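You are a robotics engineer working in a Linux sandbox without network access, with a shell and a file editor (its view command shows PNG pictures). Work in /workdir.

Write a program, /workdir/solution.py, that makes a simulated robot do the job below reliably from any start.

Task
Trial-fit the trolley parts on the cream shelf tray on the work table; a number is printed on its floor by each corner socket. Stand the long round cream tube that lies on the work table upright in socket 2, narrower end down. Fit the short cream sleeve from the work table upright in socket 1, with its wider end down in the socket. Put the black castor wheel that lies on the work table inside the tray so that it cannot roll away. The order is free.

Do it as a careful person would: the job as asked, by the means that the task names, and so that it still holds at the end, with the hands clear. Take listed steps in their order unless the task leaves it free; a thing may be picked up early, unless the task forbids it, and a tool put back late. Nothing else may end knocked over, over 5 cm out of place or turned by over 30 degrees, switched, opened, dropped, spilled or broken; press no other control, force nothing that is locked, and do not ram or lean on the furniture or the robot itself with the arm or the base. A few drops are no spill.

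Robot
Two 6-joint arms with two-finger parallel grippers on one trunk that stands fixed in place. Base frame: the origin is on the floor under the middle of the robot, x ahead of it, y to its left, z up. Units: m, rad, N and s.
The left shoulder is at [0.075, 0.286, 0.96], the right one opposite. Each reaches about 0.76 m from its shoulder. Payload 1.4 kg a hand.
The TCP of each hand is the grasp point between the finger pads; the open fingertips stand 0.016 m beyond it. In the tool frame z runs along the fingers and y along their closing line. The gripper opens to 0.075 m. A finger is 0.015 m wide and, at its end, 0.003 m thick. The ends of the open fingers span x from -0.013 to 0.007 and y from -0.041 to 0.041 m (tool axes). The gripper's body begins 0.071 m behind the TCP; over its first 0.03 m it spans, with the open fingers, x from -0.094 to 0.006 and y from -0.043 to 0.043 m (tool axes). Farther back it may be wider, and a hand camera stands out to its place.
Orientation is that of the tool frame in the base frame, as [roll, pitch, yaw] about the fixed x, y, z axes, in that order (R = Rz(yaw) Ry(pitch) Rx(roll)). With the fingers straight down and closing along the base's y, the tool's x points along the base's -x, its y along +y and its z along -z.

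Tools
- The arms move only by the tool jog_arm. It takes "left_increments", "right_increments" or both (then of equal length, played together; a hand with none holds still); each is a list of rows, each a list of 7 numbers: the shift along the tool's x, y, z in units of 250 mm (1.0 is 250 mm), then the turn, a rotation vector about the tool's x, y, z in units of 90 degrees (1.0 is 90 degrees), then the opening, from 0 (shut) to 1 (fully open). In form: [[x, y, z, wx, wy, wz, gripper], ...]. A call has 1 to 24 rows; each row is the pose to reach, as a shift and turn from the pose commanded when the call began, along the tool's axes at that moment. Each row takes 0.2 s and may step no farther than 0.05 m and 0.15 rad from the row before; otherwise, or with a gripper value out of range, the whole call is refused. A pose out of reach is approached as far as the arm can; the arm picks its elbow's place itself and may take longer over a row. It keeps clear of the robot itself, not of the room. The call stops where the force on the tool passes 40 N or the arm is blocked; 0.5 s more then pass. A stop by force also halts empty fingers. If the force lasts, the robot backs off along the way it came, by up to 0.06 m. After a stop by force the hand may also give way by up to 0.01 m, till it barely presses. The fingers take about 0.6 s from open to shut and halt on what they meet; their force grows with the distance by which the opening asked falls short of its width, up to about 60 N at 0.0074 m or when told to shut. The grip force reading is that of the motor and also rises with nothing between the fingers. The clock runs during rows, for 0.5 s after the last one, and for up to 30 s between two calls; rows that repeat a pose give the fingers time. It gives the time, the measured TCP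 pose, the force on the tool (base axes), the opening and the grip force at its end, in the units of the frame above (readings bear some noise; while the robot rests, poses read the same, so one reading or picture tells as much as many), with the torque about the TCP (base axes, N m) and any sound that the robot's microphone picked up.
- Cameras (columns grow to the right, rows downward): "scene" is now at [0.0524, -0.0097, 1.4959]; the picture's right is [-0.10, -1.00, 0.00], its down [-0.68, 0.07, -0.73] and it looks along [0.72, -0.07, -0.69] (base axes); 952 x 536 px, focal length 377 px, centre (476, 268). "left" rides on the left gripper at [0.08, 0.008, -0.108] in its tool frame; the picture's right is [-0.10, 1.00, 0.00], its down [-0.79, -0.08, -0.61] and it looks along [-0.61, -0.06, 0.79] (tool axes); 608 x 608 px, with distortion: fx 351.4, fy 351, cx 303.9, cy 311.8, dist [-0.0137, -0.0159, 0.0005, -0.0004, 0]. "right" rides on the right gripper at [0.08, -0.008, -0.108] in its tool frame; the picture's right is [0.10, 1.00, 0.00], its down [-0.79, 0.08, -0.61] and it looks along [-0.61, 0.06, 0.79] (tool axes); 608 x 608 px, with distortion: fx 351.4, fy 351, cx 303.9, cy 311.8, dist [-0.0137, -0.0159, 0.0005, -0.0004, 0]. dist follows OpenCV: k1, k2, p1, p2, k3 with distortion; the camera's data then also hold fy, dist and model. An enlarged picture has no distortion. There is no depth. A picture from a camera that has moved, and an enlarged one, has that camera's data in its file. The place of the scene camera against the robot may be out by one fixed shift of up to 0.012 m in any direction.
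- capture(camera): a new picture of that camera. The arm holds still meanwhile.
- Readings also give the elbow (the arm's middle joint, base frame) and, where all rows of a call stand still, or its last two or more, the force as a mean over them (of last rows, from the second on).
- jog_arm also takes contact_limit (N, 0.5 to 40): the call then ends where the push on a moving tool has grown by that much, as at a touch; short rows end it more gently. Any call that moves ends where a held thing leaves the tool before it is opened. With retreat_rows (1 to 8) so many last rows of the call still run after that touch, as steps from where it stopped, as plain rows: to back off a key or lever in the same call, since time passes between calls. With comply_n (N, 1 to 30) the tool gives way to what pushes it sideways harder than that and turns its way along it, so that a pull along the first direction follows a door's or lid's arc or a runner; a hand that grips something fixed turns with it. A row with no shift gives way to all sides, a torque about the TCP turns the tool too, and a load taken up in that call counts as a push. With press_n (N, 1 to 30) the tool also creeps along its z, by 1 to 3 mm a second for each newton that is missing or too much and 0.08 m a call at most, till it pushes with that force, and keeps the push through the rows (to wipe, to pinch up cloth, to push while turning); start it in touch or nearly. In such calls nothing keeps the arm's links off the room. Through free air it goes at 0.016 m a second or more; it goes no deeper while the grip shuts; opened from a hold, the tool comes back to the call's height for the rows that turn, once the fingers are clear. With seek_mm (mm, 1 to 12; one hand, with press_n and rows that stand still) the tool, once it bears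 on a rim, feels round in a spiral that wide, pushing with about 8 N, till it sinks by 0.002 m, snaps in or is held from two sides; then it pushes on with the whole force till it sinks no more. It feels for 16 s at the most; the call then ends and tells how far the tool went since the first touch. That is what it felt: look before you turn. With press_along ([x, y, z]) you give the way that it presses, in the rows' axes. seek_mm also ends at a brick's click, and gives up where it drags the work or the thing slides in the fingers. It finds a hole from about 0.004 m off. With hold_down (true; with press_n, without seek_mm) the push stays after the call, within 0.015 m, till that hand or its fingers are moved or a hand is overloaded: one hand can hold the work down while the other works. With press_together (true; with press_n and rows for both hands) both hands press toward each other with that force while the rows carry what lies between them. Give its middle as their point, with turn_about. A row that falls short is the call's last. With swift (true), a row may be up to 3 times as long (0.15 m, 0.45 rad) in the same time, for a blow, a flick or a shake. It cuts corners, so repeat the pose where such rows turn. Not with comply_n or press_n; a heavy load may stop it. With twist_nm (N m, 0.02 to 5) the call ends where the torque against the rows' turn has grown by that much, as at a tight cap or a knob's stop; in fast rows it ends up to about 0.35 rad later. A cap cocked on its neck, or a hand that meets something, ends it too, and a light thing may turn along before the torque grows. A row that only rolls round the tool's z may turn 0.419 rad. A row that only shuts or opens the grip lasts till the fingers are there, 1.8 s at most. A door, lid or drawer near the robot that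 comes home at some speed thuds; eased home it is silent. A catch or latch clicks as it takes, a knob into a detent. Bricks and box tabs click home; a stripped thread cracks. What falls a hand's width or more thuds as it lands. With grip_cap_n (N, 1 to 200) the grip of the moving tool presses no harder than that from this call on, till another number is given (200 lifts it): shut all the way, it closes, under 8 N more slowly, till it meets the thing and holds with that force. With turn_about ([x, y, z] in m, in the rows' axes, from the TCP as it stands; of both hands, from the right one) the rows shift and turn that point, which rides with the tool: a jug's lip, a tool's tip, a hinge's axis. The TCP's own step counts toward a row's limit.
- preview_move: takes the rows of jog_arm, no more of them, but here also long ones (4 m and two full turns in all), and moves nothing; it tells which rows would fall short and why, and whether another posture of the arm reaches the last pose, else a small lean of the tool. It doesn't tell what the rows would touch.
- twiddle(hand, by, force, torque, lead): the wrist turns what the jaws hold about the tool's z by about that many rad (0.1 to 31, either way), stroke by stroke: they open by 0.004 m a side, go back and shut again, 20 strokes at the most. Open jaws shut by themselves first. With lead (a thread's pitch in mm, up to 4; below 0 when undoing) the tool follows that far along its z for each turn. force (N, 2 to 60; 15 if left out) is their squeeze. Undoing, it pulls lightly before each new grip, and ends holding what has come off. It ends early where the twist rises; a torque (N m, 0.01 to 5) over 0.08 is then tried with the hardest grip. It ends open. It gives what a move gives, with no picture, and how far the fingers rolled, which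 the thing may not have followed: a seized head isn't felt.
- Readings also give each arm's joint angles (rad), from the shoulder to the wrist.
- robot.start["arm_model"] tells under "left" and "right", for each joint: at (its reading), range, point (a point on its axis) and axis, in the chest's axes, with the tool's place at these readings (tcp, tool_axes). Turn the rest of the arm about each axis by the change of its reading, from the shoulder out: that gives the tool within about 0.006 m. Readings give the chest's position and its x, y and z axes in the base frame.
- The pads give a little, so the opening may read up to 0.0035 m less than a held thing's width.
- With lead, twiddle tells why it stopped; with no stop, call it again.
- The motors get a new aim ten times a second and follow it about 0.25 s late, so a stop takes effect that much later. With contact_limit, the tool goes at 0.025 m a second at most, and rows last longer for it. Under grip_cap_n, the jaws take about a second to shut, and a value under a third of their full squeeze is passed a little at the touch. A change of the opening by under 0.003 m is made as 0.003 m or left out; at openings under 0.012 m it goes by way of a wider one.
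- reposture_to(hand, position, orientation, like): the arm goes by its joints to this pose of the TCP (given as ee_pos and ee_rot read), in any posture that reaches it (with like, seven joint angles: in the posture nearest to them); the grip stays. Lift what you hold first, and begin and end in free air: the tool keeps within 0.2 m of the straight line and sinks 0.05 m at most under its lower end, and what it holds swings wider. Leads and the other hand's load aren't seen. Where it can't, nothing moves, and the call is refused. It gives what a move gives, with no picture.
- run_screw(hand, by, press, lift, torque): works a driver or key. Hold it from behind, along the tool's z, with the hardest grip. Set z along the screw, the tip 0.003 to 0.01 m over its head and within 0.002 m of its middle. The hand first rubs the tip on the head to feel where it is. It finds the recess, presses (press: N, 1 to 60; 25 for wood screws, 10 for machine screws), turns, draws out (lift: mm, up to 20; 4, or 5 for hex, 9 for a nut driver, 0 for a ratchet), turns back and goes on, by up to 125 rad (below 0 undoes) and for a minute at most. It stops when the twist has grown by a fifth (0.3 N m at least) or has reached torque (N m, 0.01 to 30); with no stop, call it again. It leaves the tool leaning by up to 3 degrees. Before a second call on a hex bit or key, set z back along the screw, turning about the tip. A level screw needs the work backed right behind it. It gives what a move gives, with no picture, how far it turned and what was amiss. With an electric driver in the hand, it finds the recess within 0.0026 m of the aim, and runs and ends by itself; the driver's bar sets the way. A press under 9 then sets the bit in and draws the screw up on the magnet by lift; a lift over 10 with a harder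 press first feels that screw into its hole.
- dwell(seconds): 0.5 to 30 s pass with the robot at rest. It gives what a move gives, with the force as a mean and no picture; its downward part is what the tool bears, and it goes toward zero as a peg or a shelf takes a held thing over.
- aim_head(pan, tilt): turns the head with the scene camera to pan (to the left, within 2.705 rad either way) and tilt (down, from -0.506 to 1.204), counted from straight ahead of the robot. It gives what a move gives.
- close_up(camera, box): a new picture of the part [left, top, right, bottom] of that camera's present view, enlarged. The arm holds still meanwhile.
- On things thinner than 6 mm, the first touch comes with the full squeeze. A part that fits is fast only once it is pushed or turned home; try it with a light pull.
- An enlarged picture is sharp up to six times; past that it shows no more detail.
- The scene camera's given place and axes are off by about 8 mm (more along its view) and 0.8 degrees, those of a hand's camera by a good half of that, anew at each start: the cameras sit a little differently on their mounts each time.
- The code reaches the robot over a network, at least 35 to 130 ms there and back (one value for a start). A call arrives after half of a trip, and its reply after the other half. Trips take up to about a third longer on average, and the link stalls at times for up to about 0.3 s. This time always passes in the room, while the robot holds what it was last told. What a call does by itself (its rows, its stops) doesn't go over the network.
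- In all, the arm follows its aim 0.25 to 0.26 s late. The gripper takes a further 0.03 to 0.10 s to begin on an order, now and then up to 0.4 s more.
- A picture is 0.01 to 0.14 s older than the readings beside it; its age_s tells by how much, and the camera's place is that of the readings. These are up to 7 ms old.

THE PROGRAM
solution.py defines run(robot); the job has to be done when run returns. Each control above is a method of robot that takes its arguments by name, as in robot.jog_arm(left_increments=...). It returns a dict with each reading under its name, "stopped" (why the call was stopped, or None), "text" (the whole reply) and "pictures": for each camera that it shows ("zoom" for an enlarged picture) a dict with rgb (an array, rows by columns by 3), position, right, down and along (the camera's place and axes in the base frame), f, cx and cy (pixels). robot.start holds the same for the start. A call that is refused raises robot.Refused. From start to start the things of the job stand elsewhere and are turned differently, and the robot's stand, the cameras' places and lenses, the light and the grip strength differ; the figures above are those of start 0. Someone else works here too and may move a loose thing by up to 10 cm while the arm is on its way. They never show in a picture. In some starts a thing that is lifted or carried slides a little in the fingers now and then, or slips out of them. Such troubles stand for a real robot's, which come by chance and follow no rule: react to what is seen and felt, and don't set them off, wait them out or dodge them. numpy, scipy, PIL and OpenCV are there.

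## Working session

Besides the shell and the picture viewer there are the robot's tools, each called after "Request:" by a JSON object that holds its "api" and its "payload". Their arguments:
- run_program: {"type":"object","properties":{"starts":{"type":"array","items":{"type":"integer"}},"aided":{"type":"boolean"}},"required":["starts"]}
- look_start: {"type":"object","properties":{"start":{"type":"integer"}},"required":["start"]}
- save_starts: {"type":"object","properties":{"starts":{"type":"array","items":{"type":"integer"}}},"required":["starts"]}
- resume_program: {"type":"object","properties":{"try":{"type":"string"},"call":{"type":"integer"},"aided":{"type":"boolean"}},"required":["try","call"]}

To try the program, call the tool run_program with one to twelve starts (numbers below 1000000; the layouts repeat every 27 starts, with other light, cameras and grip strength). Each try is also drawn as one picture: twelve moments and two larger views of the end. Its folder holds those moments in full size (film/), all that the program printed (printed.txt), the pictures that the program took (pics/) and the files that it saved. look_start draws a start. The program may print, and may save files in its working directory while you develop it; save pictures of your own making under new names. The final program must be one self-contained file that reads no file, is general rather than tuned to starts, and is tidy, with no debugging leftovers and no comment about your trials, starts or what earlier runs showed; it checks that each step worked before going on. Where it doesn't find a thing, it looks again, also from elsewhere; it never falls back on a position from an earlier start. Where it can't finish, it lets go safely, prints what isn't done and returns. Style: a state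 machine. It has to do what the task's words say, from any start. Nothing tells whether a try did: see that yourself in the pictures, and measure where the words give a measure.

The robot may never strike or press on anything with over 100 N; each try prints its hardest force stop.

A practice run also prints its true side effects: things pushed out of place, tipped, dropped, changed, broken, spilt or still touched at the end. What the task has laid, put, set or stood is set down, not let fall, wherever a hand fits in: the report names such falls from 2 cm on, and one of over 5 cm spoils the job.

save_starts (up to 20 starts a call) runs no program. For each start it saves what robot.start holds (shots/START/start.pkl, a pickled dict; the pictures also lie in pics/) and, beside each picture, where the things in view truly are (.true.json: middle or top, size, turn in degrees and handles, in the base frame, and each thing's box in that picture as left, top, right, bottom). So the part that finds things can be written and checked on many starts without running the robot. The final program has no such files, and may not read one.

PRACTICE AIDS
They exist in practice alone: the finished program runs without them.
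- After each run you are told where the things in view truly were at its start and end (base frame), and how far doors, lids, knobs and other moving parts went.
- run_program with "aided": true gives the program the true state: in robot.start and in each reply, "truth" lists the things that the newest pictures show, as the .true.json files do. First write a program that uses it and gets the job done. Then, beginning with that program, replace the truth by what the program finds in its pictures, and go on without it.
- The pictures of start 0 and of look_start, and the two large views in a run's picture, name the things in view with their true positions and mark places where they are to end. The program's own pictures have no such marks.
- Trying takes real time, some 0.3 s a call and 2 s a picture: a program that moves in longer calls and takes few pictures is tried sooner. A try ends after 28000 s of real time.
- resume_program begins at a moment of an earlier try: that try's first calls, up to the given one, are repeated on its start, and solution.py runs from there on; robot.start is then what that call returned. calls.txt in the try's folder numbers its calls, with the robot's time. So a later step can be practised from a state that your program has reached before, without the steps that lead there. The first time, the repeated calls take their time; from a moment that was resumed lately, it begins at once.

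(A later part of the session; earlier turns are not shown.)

```bash
cd /workdir; cat dev/src/30_survey.py
```

```text
# ---------------------------------------------------------------- the survey with the head camera

CELL = 0.004
GRID = np.dstack([*np.meshgrid(np.arange(0.0, 1.3, CELL), np.arange(-1.0, 1.0, CELL))])
DIGIT_PLACE = np.array([0.131, 0.216, FLOOR - RIM])
DIGIT_STROKES = {  # in millimetres
    1: [(-4.5, 4.3), (0, 7.5), (0, -7.3), (-5, -7.3), (5.3, -7.3)],
    2: [(-4.3, 4), (-3, 6.8), (0, 7.5), (3.2, 6.6), (4.2, 4), (3, 1), (-4.5, -6), (-4.5, -7.3), (5, -7.3)],
    3: [(-4.3, 4.6), (-2.5, 7), (1, 7.4), (4, 5.5), (3.5, 2), (-0.5, 0.3), (3.8, -1.3), (4.5, -4.7), (2, -7.3),
        (-2, -7.3), (-4.7, -4.5)],
    4: [(3, -8), (3, 7.5), (1.5, 7.5), (-5.5, -3.5), (6, -3.5)],
}
REST_LEANS = {SLEEVE: (0, np.pi / 2, np.pi), CASTOR: (0, 0.25, 0.5, 0.8, 1.15, np.pi / 2)}
AHEAD = (np.abs(GRID[..., 0] - 0.55) < 0.3) & (np.abs(GRID[..., 1]) < 0.7)
NEARBY = np.hypot(GRID[..., 0], np.abs(GRID[..., 1]) - 0.3) < 1.0


def at_height(flat, height):
    return np.concatenate([flat, np.full((*flat.shape[:-1], 1), height)], -1)


def grown(mask, by):
    """A mask on the grid widened by `by` metres, or narrowed if that is negative."""
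    size = 2 * round(abs(by) / CELL) + 1
    kernel = cv2.getStructuringElement(cv2.MORPH_ELLIPSE, (size, size))
    return (cv2.dilate if by > 0 else cv2.erode)(mask.astype(np.uint8), kernel) > 0


def oblongs(evidence, length, width, count, least):
    """Middles and headings of the oblongs that the evidence on the grid fills best, with little around them."""
    half = np.ceil((np.hypot(length, width) / 2 + 0.03) / CELL)
    x, y = np.meshgrid(*[np.arange(-half, half + 1) * CELL] * 2)
    headings = circle(int(600 * abs(length - width)) + 2) / 2
    scores = []
    for heading in headings:
        c, s = np.cos(heading), np.sin(heading)
        beyond = np.maximum(np.abs(x * c + y * s) - length / 2, np.abs(y * c - x * s) - width / 2)
        inner, around = beyond < 0, (beyond > 0.012) & (beyond < 0.028)
        scores.append(cv2.filter2D(evidence.astype(np.float32), -1, inner / inner.sum() - around / around.sum()))
    best, which = np.max(scores, 0) * NEARBY, np.argmax(scores, 0)
    found = []
    while len(found) < count and best.max() > least:
        cell = np.unravel_index(best.argmax(), best.shape)
        found.append((GRID[cell], headings[which[cell]]))
        best[norm(GRID - GRID[cell]) < 0.05] = 0
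    return found


def digit_scores(view, tray, corner):
    """How like each digit the print by a socket is, whichever way up it stands."""
    span = np.arange(-36, 37) * 0.0005
    middle = DIGIT_PLACE * np.append(np.sign(Tray.CORNERS[corner, :2]), 1)
    points = tray.world(at_height(np.dstack(np.meshgrid(span, -span)), 0) + middle)
    ink = -sample(view.tones(1.0)[..., 0], view.project(points))
    scores = {}
    for digit, stroke in DIGIT_STROKES.items():
        drawn = np.zeros((45, 45), np.float32)
        cv2.polylines(drawn, [np.round(np.multiply(stroke, (2, -2)) + 22).astype(np.int32)], False, 1.0, 5)
        drawn = cv2.GaussianBlur(drawn, (0, 0), 1.0)
        scores[digit] = max(cv2.matchTemplate(ink, np.rot90(drawn, k).copy(), cv2.TM_CCOEFF_NORMED).max()
                            for k in range(4))
    return scores


class TopView:
    """A wide picture laid out on the grid, sorted by colour against that of the cells in `table`."""

    def __init__(self, view, table=AHEAD):
        points = at_height(GRID, TABLE + 0.02)
        logs = np.log(sample(cv2.GaussianBlur(view.rgb, (0, 0), 0.6), view.project(points)) + 6)
        shown = view.shows(points)
        tones = np.dstack([logs.mean(2), logs[..., 0] - logs[..., 2], logs[..., 1] - logs[..., 0]])
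        usual = np.median(tones[shown & table if (shown & table).any() else shown], 0)
        light, warmth, green = np.moveaxis(tones - usual, 2, 0)
        self.cream = shown & (((warmth > 0.09) & (warmth < 0.6) & (green > -0.25) & (light > -0.6)) | (light > 0.3))
        self.dark = grown(grown(shown & (light < -0.6), 0.008), -0.008)
        self.bare = shown & (np.abs(warmth) < 0.09) & (np.abs(green) < 0.09) & (np.abs(light) < 0.5)


@dataclass
class Scene:
    """What one survey found: the tray, the corner of each number, the parts, and the bare table on the grid."""
    tray: Body
    corners: dict
    parts: dict
    bare: np.ndarray

    def socket(self, number):
        return socket_of(self.tray, self.corners[number])

    def others(self, shape):
        return [self.tray] + [body for key, body in self.parts.items() if key is not shape]

    def rides(self, body):
        return self.tray.shape.outline(self.tray.local(body.origin)) < 0.01

    def with_tray_at(self, tray):
        parts = {shape: body.inside(self.tray).carried_by(tray) if self.rides(body) else body
                 for shape, body in self.parts.items()}
        return replace(self, tray=tray, parts=parts)


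class Surveyor:
    """Finds the tray, its numbers and the parts. The level tray also shows how the head camera's mount is off."""

    def __init__(self, robot):
        self.robot = robot
        self.camera = self.wide = self.tray = self.corners = self.empty_tray = None
        self.mounts = {}  # where each camera truly is, seen from where it is said to be
        self.zooms = {}

    def view(self, picture):
        view, mount = View(picture), self.mounts.get(self.camera)
        return view.shift_frame(view.camera, mount.carried_by(view.camera)) if mount else view

    def capture(self, camera):
        picture = self.robot.capture(camera=camera)["pictures"][camera]
        self.camera, self.zooms = camera, {}
        self.wide = self.view(picture)
        return picture

    def zoom(self, point):
        half = np.array([80, 45] if self.camera == "scene" else [100, 100])
        middle = np.clip(self.wide.project(point), half, self.wide.size - half - 1).astype(int)
        box = tuple(int(v) for v in (*(middle - half), *(middle + half)))
        box = next((taken for taken in self.zooms if np.abs(np.subtract(taken, box)).max() <= 12), box)
        if box not in self.zooms:
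            self.zooms[box] = self.robot.close_up(camera=self.camera, box=list(box))["pictures"]["zoom"]
        return self.view(self.zooms[box])

    def survey(self, pan, tilt, last):
        """Look at the table with the head; `last` is the scene as it was last known. None if the tray isn't seen."""
        self.robot.aim_head(pan=pan, tilt=tilt)
        picture = self.capture("scene")
        if not self.find_tray():
            return None
        self.wide = self.view(picture)
        top, tray_area = TopView(self.wide), self.tray_area()
        cream = (top.cream & ~tray_area) | (self.changes_on_tray() & tray_area & ~grown(top.dark, 0.012))
        parts = self.find_parts({}, top.dark, cream, last.with_tray_at(self.tray).parts if last else {}, SEEN)
        bare = top.bare | tray_area
        for body in parts.values():
            bare |= self.area_of(body, 0.02)
        return Scene(self.tray, self.corners, parts, grown(grown(bare, 0.008), -0.008))

    def search(self, arm, scene):
        """The parts of a scene, with those added that a hand's camera finds from where it is."""
        picture = self.capture(arm.name)
        self.mounts[arm.name] = arm.camera.carried_by(arm.tool).inside(View(picture).camera)
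        self.wide = self.view(picture)
        tray_area = self.tray_area()
        top = TopView(self.wide, scene.bare & ~tray_area)
        near = grown(scene.bare, 0.06) & (norm(GRID - self.wide.eye[:2]) < 0.65)
        return self.find_parts(scene.parts, top.dark & near, top.cream & near & ~tray_area, {}, SURE)

    def find_parts(self, known, dark, cream, expected, least):
        parts = dict(known)
        for shape, evidence in ((CASTOR, dark), (POST, cream), (SLEEVE, cream)):
            if shape is SLEEVE and POST in parts:
                evidence = evidence & ~self.area_of(parts[POST], 0.006)
            body = parts.get(shape) or self.find_part(shape, evidence, expected.get(shape), [self.tray, *parts.values()], least)
            if body:
                parts[shape] = body
        return parts

    def find_tray(self):
        found = oblongs(TopView(self.wide).cream, 0.58, 0.4, 1, 0.4)
        if not found:
            return False
        (middle, heading), = found
        guess = Body(Tray(), np.append(middle, RIM), turn_about(2, heading - np.pi / 2))
        if self.tray and guess.rotation[:, 0] @ self.tray.rotation[:, 0] < 0:
            guess = guess.moved(0, turn_about(2, np.pi))
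        first = "scene" not in self.mounts
        slack = 1.0 if first else 0.05
        spread = np.array([0.03, 0.03, 0.015 * slack, 0.02 * slack, 0.02 * slack, 0.1])
        views = [self.zoom(place - 0.015 * UP) for place in guess.world(Tray.CORNERS)]
        sockets = [locate([view], [socket_of(guess, i)], 0.055, 0.003 + 0.007 * first, 0.005, level=True)
                   for i, view in enumerate(views)]
        log("   sockets", [s and round(s.quality, 2) for s in sockets], lvl=2)  #DBG
        seen = {i: socket for i, socket in enumerate(sockets) if socket and socket.quality > 0.3}
        tray = None
        for count in (4, 3) if first else (4, 3, 2):
            for corners in itertools.combinations(seen, count):
                if not tray or tray.quality < 0.6:
                    rough = self.tray_on(guess, {i: seen[i] for i in corners}, spread)
                    tray = best_of([tray, fit(views, rough, spread[:3], spread[3:])], 0.4)
        if not tray:
            return False
        if not self.corners and not self.read_numbers(views, tray):
            return False
        level = tray.moved(0, turn_onto(tray.axis, UP), self.wide.eye if first else None)
        self.tray = level.moved((RIM - level.origin[2]) * UP)
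        if first:
            given = self.wide.camera
            self.mounts["scene"] = given.inside(tray).carried_by(self.tray).inside(given)
        return True

    def tray_on(self, guess, sockets, spread):
        """The tray moved so that its sockets lie in the directions in which they were seen."""
        bearings = unit(np.array([socket.origin for socket in sockets.values()]) - self.wide.eye)

        def misses(x):
            places = guess.moved(x[:3], turn_by(x[3:])).world(Tray.CORNERS[list(sockets)])
            return np.append((unit(places - self.wide.eye) - bearings) / 0.0005, x / spread)

        x = least_squares(misses, np.zeros(6), x_scale=spread).x
        return guess.moved(x[:3], turn_by(x[3:]))

    def read_numbers(self, views, tray):
        scores = [digit_scores(view, tray, corner) for corner, view in enumerate(views)]
        orders = sorted((sum(own[digit] for own, digit in zip(scores, order)), order)
                        for order in itertools.permutations(DIGIT_STROKES))
        if orders[-1][0] > max(2.4, orders[-2][0] + 0.1):
            self.corners = {digit: corner for corner, digit in enumerate(orders[-1][1])}
        return bool(self.corners)

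    def seen_at(self, height):
        """The points at a height that the camera sees in each cell of the grid."""
        rays = at_height(GRID, TABLE + 0.02) - self.wide.eye
        return self.wide.eye + rays * (height - self.wide.eye[2]) / rays[..., 2:]

    def tray_area(self):
        outlines = [Tray().outline(self.tray.local(self.seen_at(height))) for height in (TABLE, RIM)]
        return np.minimum(*outlines) < 0.026

    def area_of(self, body, margin):
        rays = unit(self.seen_at(TABLE) - self.wide.eye)
        gaps = [norm(np.cross(rays, ball - self.wide.eye)) for ball in body.world(body.shape.spine)]
        return np.min(gaps, 0) < body.shape.radius + margin

    def changes_on_tray(self):
        """Cells in which the fine shading differs from that in the first picture of the tray."""
        self.empty_tray = self.empty_tray or (self.wide, self.tray)
        points = self.tray.local(self.seen_at(TABLE + 0.03))
        now, before = (np.log(sample(view.tones(0.8)[..., 0], view.project(tray.world(points))) + 6)
                       for view, tray in ((self.wide, self.tray), self.empty_tray))
        change = now - before
        change -= cv2.GaussianBlur(change, (0, 0), 0.04 / CELL)
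        return grown(grown(np.abs(change) > 0.05, 0.016), -0.016)

    def find_part(self, shape, evidence, expected, blockers, least):
        best = self.find_seated(shape, blockers) if shape in SOCKET_NUMBER else None
        if best and expected and norm(best.origin - expected.origin) < 0.015:
            return best
        for bodies in self.sightings(shape, evidence, expected, blockers):
            best = best_of([best, *filter(self.rests, bodies)])
            log("   cand", shape.name, [(round(b.quality, 2), self.rests(b)) for b in sorted(bodies, key=lambda b: -b.quality)[:2]], lvl=2)  #DBG
            if best and best.quality > (0.55 if expected and norm(best.origin - expected.origin) < 0.01 else SURE):
                break
        return best_of([best], least)

    def find_seated(self, shape, blockers):
        """A tube in its socket, unless the picture fits the empty socket better. The sleeve leaves much of that in view."""
        socket = socket_of(self.tray, self.corners[SOCKET_NUMBER[shape]])
        views = [self.zoom(socket.origin)]
        empty = fit(views, socket, 0.001, 0.005, blockers[1:], WINDOWS[2:])
        guesses = [seated(shape, socket, depth) for depth in (SOCKET_DEPTH, 0.015, 0.01)]
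        return best_of((fit(views, guess, 0.002, 0.02, blockers, WINDOWS[1:]) for guess in guesses),
                       max(empty.quality - 0.22 * (shape is SLEEVE), 0.3))

    def rests(self, body):
        """Whether a body touches the table or the tray without sinking into them."""
        skin = body.world(body.shape.skin)
        clearance = min(self.tray.distance(skin).min(), skin[:, 2].min() - TABLE)
        return abs(clearance - 0.002) < (0.008 if self.camera == "scene" else 0.03)

    def sightings(self, shape, evidence, expected, blockers):
        """Fits where the part was last known, and wherever the wide picture hints at it."""
        if expected:
            yield self.examine([expected], blockers)
        size = (0.34, 0.036) if shape is POST else (0.045, 0.045)
        for middle, heading in oblongs(evidence, *size, 5, 0.2):
            spot = np.append(middle, TABLE + 0.02)
            if shape is POST:
                yield [body for turn in (0, np.pi) for body in self.examine(self.lying(spot, heading + turn), blockers)]
            else:
                yield self.examine(self.resting(shape, spot), blockers)

    def resting(self, shape, spot):
        """Guesses at a small part, in all the ways it can rest."""
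        ground = ground_under(self.tray, spot)
        guesses = [Body(shape, spot * FLAT + (ground + rest_height(shape, lean)) * UP, leaning(heading, lean))
                   for lean in REST_LEANS[shape] for heading in circle(1 + int(24 * np.sin(lean)))]
        return [body.moved((spot - body.world(shape.spine).mean(0)) * FLAT) for body in guesses]

    def lying(self, spot, heading):
        """Guesses at the long tube, lying flat, propped up at one end, or across the tray's rim."""
        guesses = []
        for slope, rise in ((0, 0), (-0.1, 0.017), (0.1, 0.017), (-0.2, 0.034), (0.2, 0.034), (0, 0.043)):
            middle = self.wide.on_level(self.wide.project(spot), spot[2] + rise)
            frames = leaning(heading + np.array([0, -0.03, 0.03]), np.pi / 2 - slope)
            guesses += [Body(POST, middle - POST.length / 2 * frame[:, 2], frame) for frame in frames]
        return guesses

    def examine(self, guesses, blockers):
        """Fit the likeliest guesses in an enlarged picture; for the long tube, in one of each end."""
        spine = guesses[0].world(guesses[0].shape.spine)
        if guesses[0].shape is not POST:
            view = self.zoom(spine.mean(0))
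            matches = match(view, guesses, 0.035, blockers, level=True)[:8] + guesses[:1]
            return [fit([view], body, (0.01, 0.01, 0.003), 0.1, blockers) for body in matches]
        views = [self.zoom(end) for end in spine[[0, -1]]]
        matches = match(views[0], guesses, 0.05, blockers, level=True)[:4] + guesses[:1]
        return [fit(views, fit(views[:1], body, 0.01, 0.05, blockers), 0.01, 0.05, blockers, (0.008, 0.005, *WINDOWS))
                for body in matches]
```

```bash
cd /workdir; cat dev/src/40_kinematics.py dev/src/50_plan.py
```

```text
# ---------------------------------------------------------------- the arms' geometry

SHOULDER, UPPER_ARM, FOREARM, FOREARM_BEND, WRIST = 0.02, 0.264, 0.2523, 0.2402, 0.074
WRIST_TO_TCP = np.array([0.044, 0.0, 0.1663])
JOINT_LOW = np.array([-2.583, -1.536, 0.035, -1.536, 0.035, -2.059])
JOINT_HIGH = np.array([3.019, 2.059, 3.054, 1.536, 3.107, 2.059])
JOINT_PACE = np.array([17.0, 17.0, 12.0, 8.0, 8.0, 8.0])  # rows for each radian
JOINT_STIFFNESS = np.array([80.0, 80.0, 80.0, 10.0, 10.0, 10.0])  # N m for each radian
HAND_CAMERA = np.array([0.08, 0.0, -0.108])
FULL_GAP = 0.075
STAND_MARGIN = 0.02
# Balls (x, y, z, radius) in the tool frame that cover one finger, from its inner face, and the rest of the hand.
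FINGER_BALLS = np.array([[3, 1, 12, 4], [-7, 1, 12, 4], [0, 3, -4, 5], [-15, 2, -4, 4], [-2, 6, -22, 7],
                         [-27, 3, -22, 5], [-5, 11, -42, 11], [-40, 6, -42, 7], [-8, 11, -64, 13],
                         [-58, 8, -64, 10]]) / 1000
HAND_BALLS = np.array([[-12, -27, -89, 18], [-12, 27, -89, 18], [-76, -27, -89, 18], [-76, 0, -89, 18],
                       [-76, 27, -89, 18], [-44, 0, -112, 41], [-44, 0, -166, 45], [45, 0, -128, 10],
                       [89, 0, -120, 24]]) / 1000


def hand_balls(gap):
    fingers = FINGER_BALLS + [0, gap / 2, 0, 0]
    return np.vstack([fingers, fingers * [1, -1, 1, 1], HAND_BALLS])


def placed(points, origins, rotations):
    """Points (n, 3) of a frame, for many places of that frame."""
    return points @ np.swapaxes(rotations, -1, -2) + origins[..., None, :]


def pointing(heading, tilt):
    """Tool axes with the fingers leaning from straight down toward `heading`, and a level closing line."""
    return leaning(heading, np.pi - tilt)


class Linkage:
    """Forward and inverse kinematics of one arm, for many poses at once."""

    def __init__(self, name, side):
        self.name, self.side = name, side
        self.base = np.array([0.06, -0.3 * side, 0.96])

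    def perch(self, swing):
        """A pose above the table, with the arm drawn in and swung outward by `swing`."""
        heading = -swing * self.side
        return pose(self.base + turn_about(2, heading) @ [0.24, 0, 0.06], pointing(heading, 0.1))

    def forward(self, joints):
        """TCP, tool axes, and points along the forearm."""
        swing, shoulder, elbow, pitch, yaw, roll = np.moveaxis(joints, -1, 0)
        heading = self.side * swing
        hand = leaning(heading, shoulder + elbow + pitch)
        at_elbow = (self.base + SHOULDER * turn_about(2, heading)[..., 0]
                    + UPPER_ARM * leaning(heading, shoulder)[..., 2])
        forearm = FOREARM * leaning(heading, shoulder + elbow - FOREARM_BEND)[..., 2]
        axes = hand @ turn_about(0, self.side * (yaw - np.pi / 2)) @ turn_about(2, self.side * roll)
        tcp = at_elbow + forearm + WRIST * hand[..., 2] + axes @ WRIST_TO_TCP
        return tcp, axes, at_elbow[..., None, :] + np.linspace(0, 1, 5)[:, None] * forearm[..., None, :]

    def solve(self, tcp, axes):
        """Joint angles, and the slack in metres that the reach and the joints' ranges leave."""
        x, y, z = np.moveaxis(tcp - axes @ WRIST_TO_TCP - self.base, -1, 0)
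        heading = np.arctan2(y, x)
        c, s = np.cos(heading)[..., None], np.sin(heading)[..., None]
        outward, across = c * axes[..., 0, :] + s * axes[..., 1, :], c * axes[..., 1, :] - s * axes[..., 0, :]
        pitch = np.arctan2(outward[..., 2], axes[..., 2, 2]) % (2 * np.pi)
        yaw, roll = -np.arcsin(np.clip(across[..., 2], -1, 1)), np.arctan2(across[..., 0], across[..., 1])
        out, up = np.hypot(x, y) - SHOULDER - WRIST * np.sin(pitch), z - WRIST * np.cos(pitch)
        bend = np.arccos(np.clip((out ** 2 + up ** 2 - UPPER_ARM ** 2 - FOREARM ** 2) / (2 * UPPER_ARM * FOREARM), -1, 1))
        shoulder = np.arctan2(out, up) - np.arctan2(FOREARM * np.sin(bend), UPPER_ARM + FOREARM * np.cos(bend))
        elbow = bend + FOREARM_BEND
        joints = np.stack([self.side * heading, shoulder, elbow, pitch - shoulder - elbow,
                           np.pi / 2 + self.side * yaw, self.side * roll], -1)
        in_range = np.minimum(joints - JOINT_LOW, JOINT_HIGH - joints).min(-1)
        limits = [UPPER_ARM + FOREARM - np.hypot(out, up), 0.12 * in_range, 0.12 * (1.15 - np.abs(yaw))]
        return joints, np.min(limits, 0)


LINKAGES = (Linkage("left", -1), Linkage("right", 1))


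def room_around(points, obstacles):
    """Distance to the obstacles and to the space that the robot keeps free around its stand."""
    x, y, z = np.moveaxis(points, -1, 0)
    beam = slab_distance(slab_distance(x - 0.155, np.abs(y) - 0.405), z - 0.905)
    shoulders = slab_distance(np.hypot(x - 0.06, np.abs(y) - 0.3) - 0.06, np.abs(z - 0.95) - 0.07)
    column = np.hypot(x + 0.05, y) - 0.1
    stand = [beam - STAND_MARGIN, shoulders, column]
    return np.min(stand + [body.distance(points) - body.shape.bulge for body in obstacles], 0)


def hand_room(tcp, axes, gap, obstacles):
    """Least clearance of the hand. The fingertips may come closer to the ground than to anything else."""
    balls = hand_balls(gap)
    points = placed(balls[:, :3], tcp, axes)
    leeway = np.where(balls[:, 2] > -0.01, 0.012, 0.0)
    ground = ground_under(obstacles[0], points)
    walls = room_around(np.maximum(points, (ground + 0.02)[..., None] * UP + [-9, -9, 0]), obstacles)
    return (np.minimum(points[..., 2] - ground + leeway, walls) - balls[:, 3]).min(-1)


def route(linkage, start, end, gap, obstacles, held=None):
    """Tool poses along a way through joint space that keeps the arm and its load clear, or None."""
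    def variants(here, other):
        yield linkage.solve(here.origin, here.rotation)[0]
        for rise, draw_in in ((0.06, 0), (0.12, 0), (0.08, 0.1), (0.2, 0.1)):
            origin = here.origin + rise * UP - draw_in * unit((here.origin - linkage.base) * FLAT)
            joints, slack = linkage.solve(origin, here.rotation)
            if slack > 0.005:
                yield joints
        yield np.append(linkage.solve(here.origin, here.rotation)[0][0], linkage.solve(other.origin, other.rotation)[0][1:])

    def room(joints):
        tcp, axes, forearm = linkage.forward(joints)
        least = np.minimum(hand_room(tcp, axes, gap, obstacles), room_around(forearm, obstacles).min(-1) - 0.045)
        if held:
            load = placed(held.world(held.shape.spine), tcp, axes)
            to_arm = norm(load[:, :, None] - forearm[:, None]).min(-1) - 0.03
            around = np.min([room_around(load, obstacles), load[..., 2] - TABLE, to_arm], 0)
            least = np.minimum(least, around.min(-1) - held.shape.radius - held.shape.bulge)
        return least

    starts, ends = list(variants(start, end)), list(variants(end, start))
    wanted = min(0.035, 0.9 * room(np.array([starts[0], ends[0]])).min() - 0.002)
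    ways = []
    for a, b in itertools.product(starts, ends):
        stops = [starts[0], a, b, ends[0]]
        legs = [np.linspace(p, q, int(np.ceil(np.abs(q - p) @ JOINT_PACE)) + 1)[1:] for p, q in zip(stops, stops[1:])]
        ways.append(np.vstack([*legs, ends[0]]))
    ways.sort(key=len)
    best, best_room = None, min(0.005, wanted - 0.005)
    for way in ways:
        least = room(way).min()
        if least > best_room:
            best, best_room = way, least
        if least >= wanted:
            break
    return None if best is None else [pose(*frame) for frame in zip(*linkage.forward(best)[:2])]


# ---------------------------------------------------------------- planning

APPROACH = 0.08  # the hand comes and goes along its fingers over this length
LIFT = 0.08
TRAY_GAP = 0.06


def grasp_table(*rows):
    """Rows of: height on the part's axis, how far that lies beyond the TCP, tilt, cost, whether fit for the socket."""
    return np.array([(height, beyond, np.radians(tilt), cost, fits)
                     for height, beyond, tilts, cost, fits in rows for tilt in tilts])


GRASPS = {
    POST: grasp_table((0.064, 0, (66, 70), 0, True),
                      (0.08, 0, (66, 78, 90, 105, 120, 132, -66, -78, -90, -105), 0.5, False),
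                      (0.15, 0, (66, 78, 90, 105, 120, 132, -66, -78, -90, -105, -120), 0.2, False),
                      (0.07, 0, (140,), 1.5, False), (0.045, 0, (120, 126, 132), 1.5, False),
                      (0.025, 0, (120, 126, -105), 2.5, False), (0.28, 0, (-50, -60), 2.5, False)),
    SLEEVE: grasp_table((0.047, 0.008, (35, 45), 0, True), (0.047, 0.008, (54,), 0.2, True),
                        (0.047, 0.008, (8, 22), 0.6, True), (0.047, 0.008, (61,), 1.5, False),
                        (0.02, 0, (75, 90, 105, 120, 135, 170, -75, -90, -105, -120), 0.3, False)),
    CASTOR: grasp_table((0, 0, (0, -15, 15), 0, True), (0, 0, (-30, 30), 0.3, True), (0, 0, (-45, 45, 55), 0.8, True)),
}


def grasp_gap(shape):
    return min(2 * shape.radius + 0.028, FULL_GAP)


@dataclass
class Move:
    """One grip, and where it takes the thing. `hold` is the tool's pose in the frame of that thing."""
    arm: int
    grasp: int
    part: Body
    target: Body
    hold_at_part: Body
    hold_at_target: Body
    fits: bool


class Places:
    """Many places of one part, with the cost of holding it there by each arm in each grasp."""

    def __init__(self, shape, origins, headings, lean, obstacles, need, extra=0.0, upward=LIFT, spins=None, failed=()):
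        self.shape, self.origins = shape, np.reshape(origins, (-1, 3))
        self.frames = leaning(np.zeros(len(self.origins)) + headings, lean)
        if spins is None:
            spins = circle(24 if np.sin(lean) < 0.2 else 2)
        heights, beyond, tilts, costs, _ = GRASPS[shape].T
        self.hold_axes = pointing(spins, tilts[:, None])
        self.hold_points = heights[:, None, None] * UP - beyond[:, None, None] * self.hold_axes[..., 2]
        palm = placed(HAND_BALLS[:, :3], self.hold_points[:, 0], self.hold_axes[:, 0])
        clear = (shape.distance(palm) - HAND_BALLS[:, 3]).min(1) > 0.002
        axes = self.frames[:, None, None] @ self.hold_axes
        tcp = self.origins[:, None, None] + np.einsum("pij,gsj->pgsi", self.frames, self.hold_points)
        usable = np.nonzero((axes[..., 2, 2] < -0.3) & clear[:, None])
        cost = np.full((len(LINKAGES), *axes.shape[:3]), np.inf)
        for arm, linkage in enumerate(LINKAGES):
            cost[arm][usable] = strain(linkage, tcp[usable], axes[usable], grasp_gap(shape), obstacles, need, upward)
        for tool in failed:
            alike = np.abs(axes[..., 1] @ tool.rotation[:, 1]) * (axes[..., 2] @ tool.axis)
            cost += 1.5 * np.exp((alike - 1) / 0.08) * (norm(tcp - tool.origin) < 0.02)
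        self.spin = cost.argmin(3).transpose(1, 0, 2)
        self.cost = cost.min(3).transpose(1, 0, 2) + costs + np.reshape(extra, (-1, 1, 1))

    def body(self, index):
        return Body(self.shape, self.origins[index], self.frames[index])

    def hold(self, index, arm, grasp):
        spin = self.spin[index, arm, grasp]
        return pose(self.hold_points[grasp, spin], self.hold_axes[grasp, spin])


def strain(linkage, tcp, axes, gap, obstacles, need, upward):
    """Cost of working at each tool pose; infinite where slack or room fall short of `need`."""
    cost = np.full(len(tcp), np.inf)
    joints, slack = linkage.solve(tcp, axes)
    index = np.flatnonzero(slack > need)
    tcp, axes, joints, slack = tcp[index], axes[index], joints[index], slack[index]
    back = tcp - APPROACH * axes[..., 2]
    nearby = np.minimum(linkage.solve(back, axes)[1], linkage.solve(tcp + upward * UP, axes)[1])
    slack = np.minimum(slack, nearby + 0.008)
    room = np.min([hand_room(point, axes, gap, obstacles) for point in (tcp, (2 * tcp + back) / 3, back)], 0)
    awkward = 0.2 * (joints[:, 4] - np.pi / 2) ** 2 + 0.05 * joints[:, 5] ** 2 + 3 * axes[:, 2, 1] ** 2
    sight_line = np.linspace(at_height(tcp[:, :2], FLOOR + 0.005), tcp + axes @ HAND_CAMERA, 12)
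    hidden = obstacles[0].distance(sight_line).min(0, initial=1) < 0
    value = 0.015 / np.maximum(slack, 1e-3) + np.exp(-np.minimum(room, 0.05) / 0.008) + awkward + hidden
    cost[index] = np.where((slack > need) & (room > need - 0.014), value, np.inf)
    return cost


class Planner:
    """Finds how to bring a part to its goal, setting it down on the way where one grasp or arm can't do it."""
    NEED, NEED_AHEAD, NEED_AT_WORST = 0.016, 0.024, 0.008

    def __init__(self, scene, failed=()):
        self.scene, self.failed = scene, failed
        self.free = cv2.distanceTransform(scene.bare.astype(np.uint8), cv2.DIST_L2, 5) * CELL

    def resting_places(self, shape, lean, in_tray_only=False):
        """Places all over the table and the tray's floor where the part has room to lie."""
        spots = np.array(list(itertools.product(np.arange(0.18, 0.75, 0.035), np.arange(-0.63, 0.64, 0.035))))
        headings = circle(24 if shape is POST else 12 if lean > 0.1 else 1)
        spots, headings = np.repeat(spots, len(headings), 0), np.tile(headings, len(spots))
        tray, origins = self.scene.tray, at_height(spots, rest_height(shape, lean))
        origins[:, 2] += ground_under(tray, origins)
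        balls = placed(shape.spine, origins, leaning(headings, lean))
        outline = Tray().outline(tray.local(balls))
        others = self.scene.others(shape)
        around = [np.abs(outline - Tray.WALL) - 0.02, room_around(at_height(balls[..., :2], 0.87), []),
                  sample(self.free, (balls[..., :2] - GRID[0, 0]) / CELL) - 0.02]
        around += [body.distance(balls) - body.shape.bulge for body in others[1:]]
        room = np.min(around, 0).min(1) - shape.radius - shape.bulge
        keep = (room > 0.012) & ((outline[:, 0] < 0) | (not in_tray_only))
        extra = 2 * np.exp(-room / 0.015) + 1.5 * norm(origins - self.scene.parts[shape].origin)
        if in_tray_only:
            extra += sum(np.exp(-norm(origins - self.scene.socket(n).origin) / 0.1) for n in SOCKET_NUMBER.values())
        if shape is SLEEVE and lean > 0:
            extra += 2
        return Places(shape, origins[keep], headings[keep], lean, others, self.NEED_AHEAD, extra[keep])

    def starts(self, shape, need):
        """The part where it is. A castor is taken beside its stem: across the tread, or by the faces if on its wheels."""
        part = self.scene.parts[shape]
        heading, lean, spins = part.heading, part.lean, None
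        if shape is CASTOR and np.sin(lean) > 0.2:
            spins = np.add.outer([0, np.pi], [0, -0.3, 0.3]).ravel()
            if lean > 1.1:
                heading, lean = heading + np.pi / 2, 0
        return Places(shape, part.origin, heading, lean, self.scene.others(shape), need, upward=LIFT / 2, spins=spins,
                      failed=self.failed)

    def goals(self, shape, need, tray=None):
        """Where the part is to end, with the tray as it stands or at another place."""
        if shape is CASTOR:
            return self.resting_places(shape, 0, True)
        scene = self.scene.with_tray_at(tray or self.scene.tray)
        seat = seated(shape, scene.socket(SOCKET_NUMBER[shape])).origin
        places = Places(shape, seat, 0, 0, scene.others(shape), need, upward=0.06)
        places.cost += np.where(GRASPS[shape][:, -1] > 0, 0, np.inf)
        return places

    def stages(self, shape):
        leans = {POST: (np.pi / 2,), SLEEVE: (0, np.pi / 2), CASTOR: (0,)}[shape]
        return [self.resting_places(shape, lean) for lean in leans]

    def can_fit(self, shape, need=NEED, tray=None):
        return np.isfinite(self.goals(shape, need, tray).cost).any()

    def next_move(self, shape):
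        """The first move of the shortest sequence that brings the part to its goal, or None."""
        goals, stages = self.goals(shape, self.NEED), None
        for need in (self.NEED, self.NEED_AT_WORST):
            here = self.starts(shape, need)
            targets = [(goals, goals.cost)]
            for depth in range(3):
                onward = [cost.min(0, initial=np.inf) for _, cost in targets]
                totals = np.array(onward) + here.cost[0]
                if np.isfinite(totals).any():
                    group, arm, grasp = np.unravel_index(totals.argmin(), totals.shape)
                    places, cost = targets[group]
                    index = cost[:, arm, grasp].argmin()
                    return Move(arm, grasp, here.body(0), places.body(index), here.hold(0, arm, grasp),
                                places.hold(index, arm, grasp), depth == 0 and shape is not CASTOR)
                stages = stages or self.stages(shape)
                targets = [(places, places.cost + (places.cost + np.min(onward, 0)).min((1, 2), keepdims=True))
                           for places in stages]
        return None

    def put_aside(self, move):
        """The same move, but ending at the best place where the part can be set down; None if there is none."""
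        options = [(cost, index, places) for places in self.stages(move.part.shape)
                   for index, cost in enumerate(places.cost[:, move.arm, move.grasp]) if np.isfinite(cost)]
        if not options:
            return None
        _, index, places = min(options, key=lambda option: option[0])
        return replace(move, target=places.body(index), fits=False,
                       hold_at_target=places.hold(index, move.arm, move.grasp))

    def tray_room(self, tray, berth):
        """Clearance of the tray at some place from the robot's stand and, less `berth`, from the parts beside it."""
        gaps = [tray.shape.outline(tray.local(body.world(body.shape.spine))).min() - body.shape.radius - berth
                for body in self.scene.parts.values() if not self.scene.rides(body)]
        return np.array([room_around(tray.world(Tray.WALLS), []).min(), *gaps]) - Tray.BOSS

    def slide_into_reach(self, shapes):
        """The least slide of the tray after which these tubes, or else the first of them, can be fitted; or None."""
        tray, options = self.scene.tray, []
        for x, y, turn in itertools.product(np.arange(-20, 9) * 0.01, np.arange(-4, 5) * 0.03, np.arange(-4, 5) * 0.15):
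            target = tray.moved([x, y, 0], turn_about(2, turn))
            not_bare = sample(self.free, (target.world(Tray.WALLS)[None, :, :2] - GRID[0, 0]) / CELL) < Tray.BOSS
            options.append((np.hypot(x, y) + 0.45 * abs(turn) + 0.003 * not_bare.sum(), target))
        options.sort(key=lambda option: option[0])
        for wanted, spare, most_cost in ((shapes, 0.018, 0.15), (shapes[:1], 0.018, 0.2), (shapes[:1], 0.01, 0.3),
                                         (shapes[:1], 0.002, np.inf)):
            for cost, target in options:
                if (cost < most_cost and self.can_slide(target, min(2 * spare, 0.02))
                        and all(self.can_fit(shape, self.NEED + spare, target) for shape in wanted)):
                    move = self.slide_to(target)
                    if move:
                        return move
        return None

    def can_slide(self, target, berth):
        """Whether the tray keeps clear on its way, or at least comes no nearer to what it is too near to."""
        now, *later = (self.tray_room(self.scene.tray.toward(target, share), berth) for share in (0, 0.5, 1))
        return np.all(np.array(later) > np.minimum(now, 0) - 0.001)

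    def slide_to(self, target):
        """The move that slides the tray to a place by one of its walls, or None."""
        tray, holds, costs = self.scene.tray, [], []
        for normal, side, along, flip, tilt, lean in itertools.product(
                (0, 1), (-1, 1), (0, -0.05, 0.05, -0.1, 0.1), (0, np.pi), (0, -0.3, 0.3), (0, -0.2, 0.2)):
            place = side * (Tray.CORNERS[2, normal] + Tray.WALL) * np.eye(3)[normal] + along * np.eye(3)[1 - normal]
            holds.append(pose(place - 0.007 * UP, pointing((1 - normal) * np.pi / 2 + flip, tilt) @ turn_about(0, lean)))
            off_line = norm(np.cross(tray.rotation @ place, unit(target.origin - tray.origin)))
            costs.append(12 * off_line + abs(tilt) + 3 * abs(lean))
        costs = np.tile(costs, (len(LINKAGES), 1))
        for scene in (self.scene, self.scene.with_tray_at(target)):
            tcp = scene.tray.world(np.array([hold.origin for hold in holds]))
            axes = scene.tray.rotation @ np.array([hold.rotation for hold in holds])
            obstacles = [scene.tray.moved(-UP), *scene.parts.values()]
            costs += [strain(linkage, tcp, axes, TRAY_GAP, obstacles, self.NEED_AHEAD, 0.06) for linkage in LINKAGES]
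            costs += sum(3 * np.exp(-norm(tcp - tool.origin) / 0.05) for tool in self.failed)
        arm, index = np.unravel_index(costs.argmin(), costs.shape)
        return Move(arm, 0, tray, target, holds[index], holds[index], False) if np.isfinite(costs.min()) else None
```

```bash
cd /workdir; cat dev/src/60_arm.py
```

```text
# ---------------------------------------------------------------- moving and looking with one arm

MOST_SKEW = 0.22
RUN_UPS = (0.04, 0.03, 0.02)
LEAST_SLACK = 0.014


class Trouble(Exception):
    """A step didn't go as planned."""


class Blocked(Trouble):
    """Something stopped the arm."""


class Arm:
    """One arm. Its hand is turned from its readings by `skew`, which is learnt from things of known direction."""

    def __init__(self, robot, linkage):
        self.robot, self.linkage, self.name = robot, linkage, linkage.name
        self.readings = robot.start
        self.skew = np.eye(3)
        self.opening = self.width
        self.held = None  # the part in the fingers, in the tool frame
        self.height_error = 0.0  # how much higher than the survey the readings had it when it was picked up
        picture = robot.start["pictures"][self.name]
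        self.camera = View(picture).camera.inside(self.reading)
        self.calibrated, self.last_view = False, None
        self.calibrate(picture)

    @property
    def width(self):
        return self.readings[f"{self.name}_width"]

    @property
    def reading(self):
        turn = Rotation.from_euler("xyz", self.readings[f"{self.name}_ee_rot"])
        return pose(self.readings[f"{self.name}_ee_pos"], turn.as_matrix())

    @property
    def tool(self):
        return pose(np.zeros(3), self.skew).carried_by(self.reading)

    def as_read(self, tool):
        return pose(tool.origin, tool.rotation @ self.skew.T)

    def slack(self, tool):
        return self.linkage.solve(tool.origin, self.as_read(tool).rotation)[1]

    def calibrate(self, picture):
        """Find the camera's true place on the hand from the outline of the open fingers."""
        view = View(picture)
        view.shift_frame(view.camera, self.camera)
        guesses = [Body(Fingers(self.width), d * view.axes[2], np.eye(3)) for d in (0, -0.007, 0.007, -0.014, 0.014)]
        fingers = best_of([locate([view], guesses, 0.018, 0.006, 0.006, tries=3, grain=0.001)], 0.65)
        if fingers:
            self.camera, self.calibrated = self.camera.inside(fingers), True
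        log("calib", self.name, fingers and (mm(fingers.origin), round(fingers.quality, 2)))  #DBG

    def follow(self, poses):
        """Pass through poses, given as the readings would show them."""
        start = self.reading
        grip = float(np.clip(self.opening / FULL_GAP, 0, 1))
        for first in range(0, len(poses), 24):
            steps = [place.inside(start) for place in poses[first:first + 24]]
            rows = [[*(step.origin / 0.25).tolist(), *(turn_vector(step.rotation) * 2 / np.pi).tolist(), grip]
                    for step in steps]
            self.readings = self.robot.jog_arm(**{f"{self.name}_increments": rows})
            log("   jog", len(rows), mm(poses[first + len(steps) - 1].origin - start.origin), "miss", mm(self.reading.origin - poses[first + len(steps) - 1].origin), self.readings[self.name + "_contact_force"], lvl=2)  #DBG
            if self.held and self.width < self.held.shape.radius:
                shape, self.held = self.held.shape, None
                raise Trouble(f"the {shape.name} left the fingers")
            if self.readings["stopped"]:
                raise Blocked(f"the {self.name} arm was stopped: {self.readings['stopped']}")
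            start = poses[first + len(steps) - 1]
            if "out of reach" in self.readings["text"]: log("SHORT", self.readings["text"].split("out of reach")[1][:200].split("\n")[0])  #DBG
            if norm(self.reading.origin - start.origin) > 0.05:
                raise Trouble(f"the {self.name} hand fell short of its way")

    def line_to(self, tool, pace=0.012):
        start, end = self.reading, self.as_read(tool)
        count = int(max(norm(end.origin - start.origin) / pace, norm(start.turn_to(end)) / 0.06)) + 1
        return [start.toward(end, share) for share in (*(np.arange(1, count + 1) / count), 1.0)]

    def glide(self, tool, pace=0.012):
        """Go straight to a pose and come to rest."""
        self.follow(self.line_to(tool, pace))

    def come_down(self, tool, beyond=0.0):
        """Reach a pose, or go `beyond` it, in one descent, which takes up the joints' friction alike each time."""
        rise = next((h for h in RUN_UPS if self.slack(tool.moved(h * UP)) > LEAST_SLACK), RUN_UPS[-1])
        heights = [*np.linspace(rise, -beyond, round((rise + beyond) / 0.005) + 1)[1:], -beyond]
        self.follow(self.line_to(tool.moved(rise * UP)) + [self.as_read(tool.moved(h * UP)) for h in heights])

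    def lower(self, depth, most_lag):
        """Go down by `depth`, or until the hand lags too far behind its orders. Returns that lag."""
        top, gone, lag = self.tool.origin[2], 0.0, 0.0
        while gone < depth - 0.0025 and lag < most_lag:
            step, before = min(depth - gone, 0.008), gone
            self.shift(-step * UP, 0.003)
            gone = top - self.tool.origin[2]
            lag = max(lag + step - (gone - before), 0)
            log("   lower", mm([depth, gone, lag]), lvl=2)  #DBG
        return lag

    def press(self, force):
        """Push straight down and ease off. Each joint is sent as far past its place as that force bends it back."""
        here = self.reading
        joints = self.linkage.solve(here.origin, here.rotation)[0]
        levers = (self.linkage.forward(joints + 1e-5 * np.eye(6))[0] - here.origin)[:, 2] / 1e-5
        shares = np.concatenate([np.arange(1, 11) / 10, [1, 1, 1], np.arange(9, -1, -1) / 10, [0]])
        tcp, axes, _ = self.linkage.forward(joints - shares[:, None] * force * levers / JOINT_STIFFNESS)
        tcp[-2:] -= 0.004 * UP
        self.follow([pose(*frame) for frame in zip(tcp, axes)])

    def settle(self, tool, within=0.003, pace=0.012):
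        """Glide to a pose and make up for what the soft joints leave. Corrections that only press are taken back."""
        self.glide(tool, pace)
        misses = [tool.origin - self.tool.origin]
        while norm(misses[-1]) > within and len(misses) < 3:
            self.glide(tool, pace)
            misses.append(tool.origin - self.tool.origin)
        if len(misses) == 3 and norm(misses[2] - misses[0]) < 0.3 * norm(misses[0]):
            self.shift(-misses[0] - misses[1])

    def shift(self, by, pace=0.012):
        self.glide(self.tool.moved(by), pace)

    def lift(self):
        """Raise the hand, drawing it in where the arm's reach would run out."""
        top = self.tool.moved(LIFT * UP)
        self.glide(top.moved(unit((self.linkage.base - top.origin) * FLAT) * np.clip(0.02 - self.slack(top), 0, 0.03)))

    def travel(self, tool, obstacles):
        held = self.held and self.held.carried_by(pose(np.zeros(3), self.skew))
        way = route(self.linkage, self.reading, self.as_read(tool), max(self.width, self.opening), obstacles, held)
        if way is None:
            raise Trouble(f"the {self.name} arm has no clear way")
        self.follow(way)

    def set_opening(self, opening):
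        self.opening = opening
        self.follow([self.reading])

    def look(self):
        picture = self.robot.capture(camera=self.name)["pictures"][self.name]
        if not self.calibrated and self.opening > 0:
            self.calibrate(picture)
        self.last_view = HandView(picture, self.camera, self.width)
        return self.last_view

    def look_closely(self, view, place):
        """An enlarged picture around a place in the base frame."""
        point = self.tool.local(place)
        half = 0.03 * view.pixels_per_metre(point)
        middle = np.clip(view.project(point), half, view.size - half - 1)
        reply = self.robot.close_up(camera=self.name, box=[int(v) for v in (*(middle - half), *(middle + half))])
        return HandView(reply["pictures"]["zoom"], self.camera, self.width)

    def sight(self, view, body, reach, blockers=(), close=None):
        """Find a thing whose direction is known near where it is expected, and learn the skew from it."""
        tool = self.tool
        expected = body.inside(tool)
        blockers = [self.held] * bool(self.held) + [other.inside(tool) for other in blockers]
        wide = reach > 0.02
        across = np.linalg.svd(expected.axis[None])[2][1:]
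        turns = [turn_by(np.array(pair) @ across) for pair in itertools.product((0, -0.08, 0.08)[:1 + 2 * wide], repeat=2)]
        about = expected.world(np.clip(expected.local(np.zeros(3))[2], 0, getattr(body.shape, "length", 0)) * UP)
        guesses = [expected.moved(depth * reach * unit(about - view.eye), turn, about)
                   for turn in turns for depth in (0, -0.25, 0.25, -0.5, 0.5)]
        found = locate([view], guesses, reach, 0.01, 0.06, blockers, tries=12 if wide else 3)
        snap(view, [found], blockers)  #DBG
        log("  sight", type(body.shape).__name__, found and (round(found.quality, 2), mm(found.origin - expected.origin), deg(np.cross(expected.axis, found.axis))))  #DBG
        if not found or found.quality < SEEN - 0.05:
            return None
        if close:
            found = sharpened([close], found, blockers)
            snap(close, [found], blockers)  #DBG
        skew = self.skew @ turn_onto(found.axis, expected.axis)
        if norm(turn_vector(skew)) > MOST_SKEW:
            return None
        if body.shape is not CASTOR:
            self.skew = skew
        return Body(body.shape, self.tool.world(found.origin), body.rotation, found.support)

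    def sight_wall(self, wall):
        """Find the tray's wall under the fingers, and learn from it how far the hand is turned about them."""
        view, expected = self.look(), wall.inside(self.tool)
        guesses = [expected.moved([0, aside, 0], turn_about(2, angle))
                   for aside in np.arange(-4, 5) * 0.008 for angle in np.arange(-5, 6) * 0.03]
        found = best_of([locate([view], guesses, 0.005, (0.003, 0.01, 0.003), (0.003, 0.003, 0.05))], SURE)
        snap(view, [found])  #DBG
        if found:
            self.skew = self.skew @ turn_onto(found.axis, expected.axis)
        return found and found.carried_by(self.tool)

    def check_held(self, view, blockers=(), close=None):
        """Measure how a tube sits in the fingers, searching more widely if it has slid. False if it can't be made out."""
        blockers = [other.inside(self.tool) for other in blockers]
        slack = (0.005, 0.002, 0.005), (0.02, 0.06, 0.02)
        found = fit([view], self.held, *slack, blockers, WINDOWS[2:])
        if found.quality < SURE:
            guesses = [self.held.moved(0, turn_about(1, turn), np.zeros(3)) for turn in np.arange(-6, 7) * 0.07]
            found = best_of([found, locate([view], guesses, 0.03, *slack, blockers)])
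        snap(view, [found], blockers)  #DBG
        log("  held", found and (round(found.quality, 2), mm(found.origin), deg(np.cross(self.held.axis, found.axis))), self.width)  #DBG
        if not found or found.quality < SEEN:
            return False
        self.held = sharpened([close, view], found, blockers) if close else found
        return True

    def share_in_view(self, body, tool):
        """How much of a thing's outline the camera would see from a tool pose, even if it lay a little elsewhere."""
        view, near = self.last_view, body.inside(tool)
        shifts = 0.012 * np.vstack([np.eye(3), -np.eye(3)])
        return np.mean([len(visible_edges(view, near.moved(shift), [self.held])[0]) for shift in shifts])

    def depth_in(self, socket):
        """How deep the held tube is seen to stand in its socket, or None if that can't be made out."""
        view = self.look()
        close = self.look_closely(view, socket.origin)
        near = socket.inside(self.tool)
        _dump(view, close, near, self.held, true_depth(self.held.shape))  #DBG
        upright = self.held.moved(0, turn_onto(self.held.axis, near.axis), np.zeros(3))
        self.held = fit([close, view], upright, 0.002, 0.003, [near], WINDOWS[1:3] + FINE_WINDOWS)
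        rotation = turn_onto(near.axis, self.held.axis) @ near.rotation
        guesses = [Body(socket.shape, self.held.world(depth * UP), rotation) for depth in np.arange(0.008, 0.022, 0.001)]
        found = best_of((fit([close], guess, 0.001, 0.03, [self.held], FINE_WINDOWS) for guess in guesses), 0.3)
        snap(close, [found], [self.held])  #DBG
        log("  depth", found and (round(found.quality, 2), mm(self.held.local(found.origin))), "by readings", mm(self.held.local(near.origin)), "true", true_depth(self.held.shape))  #DBG
        mouth = found and self.held.local(found.origin)
        return mouth[2] if found and norm(mouth[:2]) < 0.003 else None

    def pose_for(self, target, hold):
        """The tool pose near `hold` on the target that puts the held part on the target."""
        axes = hold.carried_by(target).rotation
        axes = turn_onto(axes @ self.held.axis, target.axis) @ axes
        return pose(target.origin - axes @ self.held.origin, axes)
```

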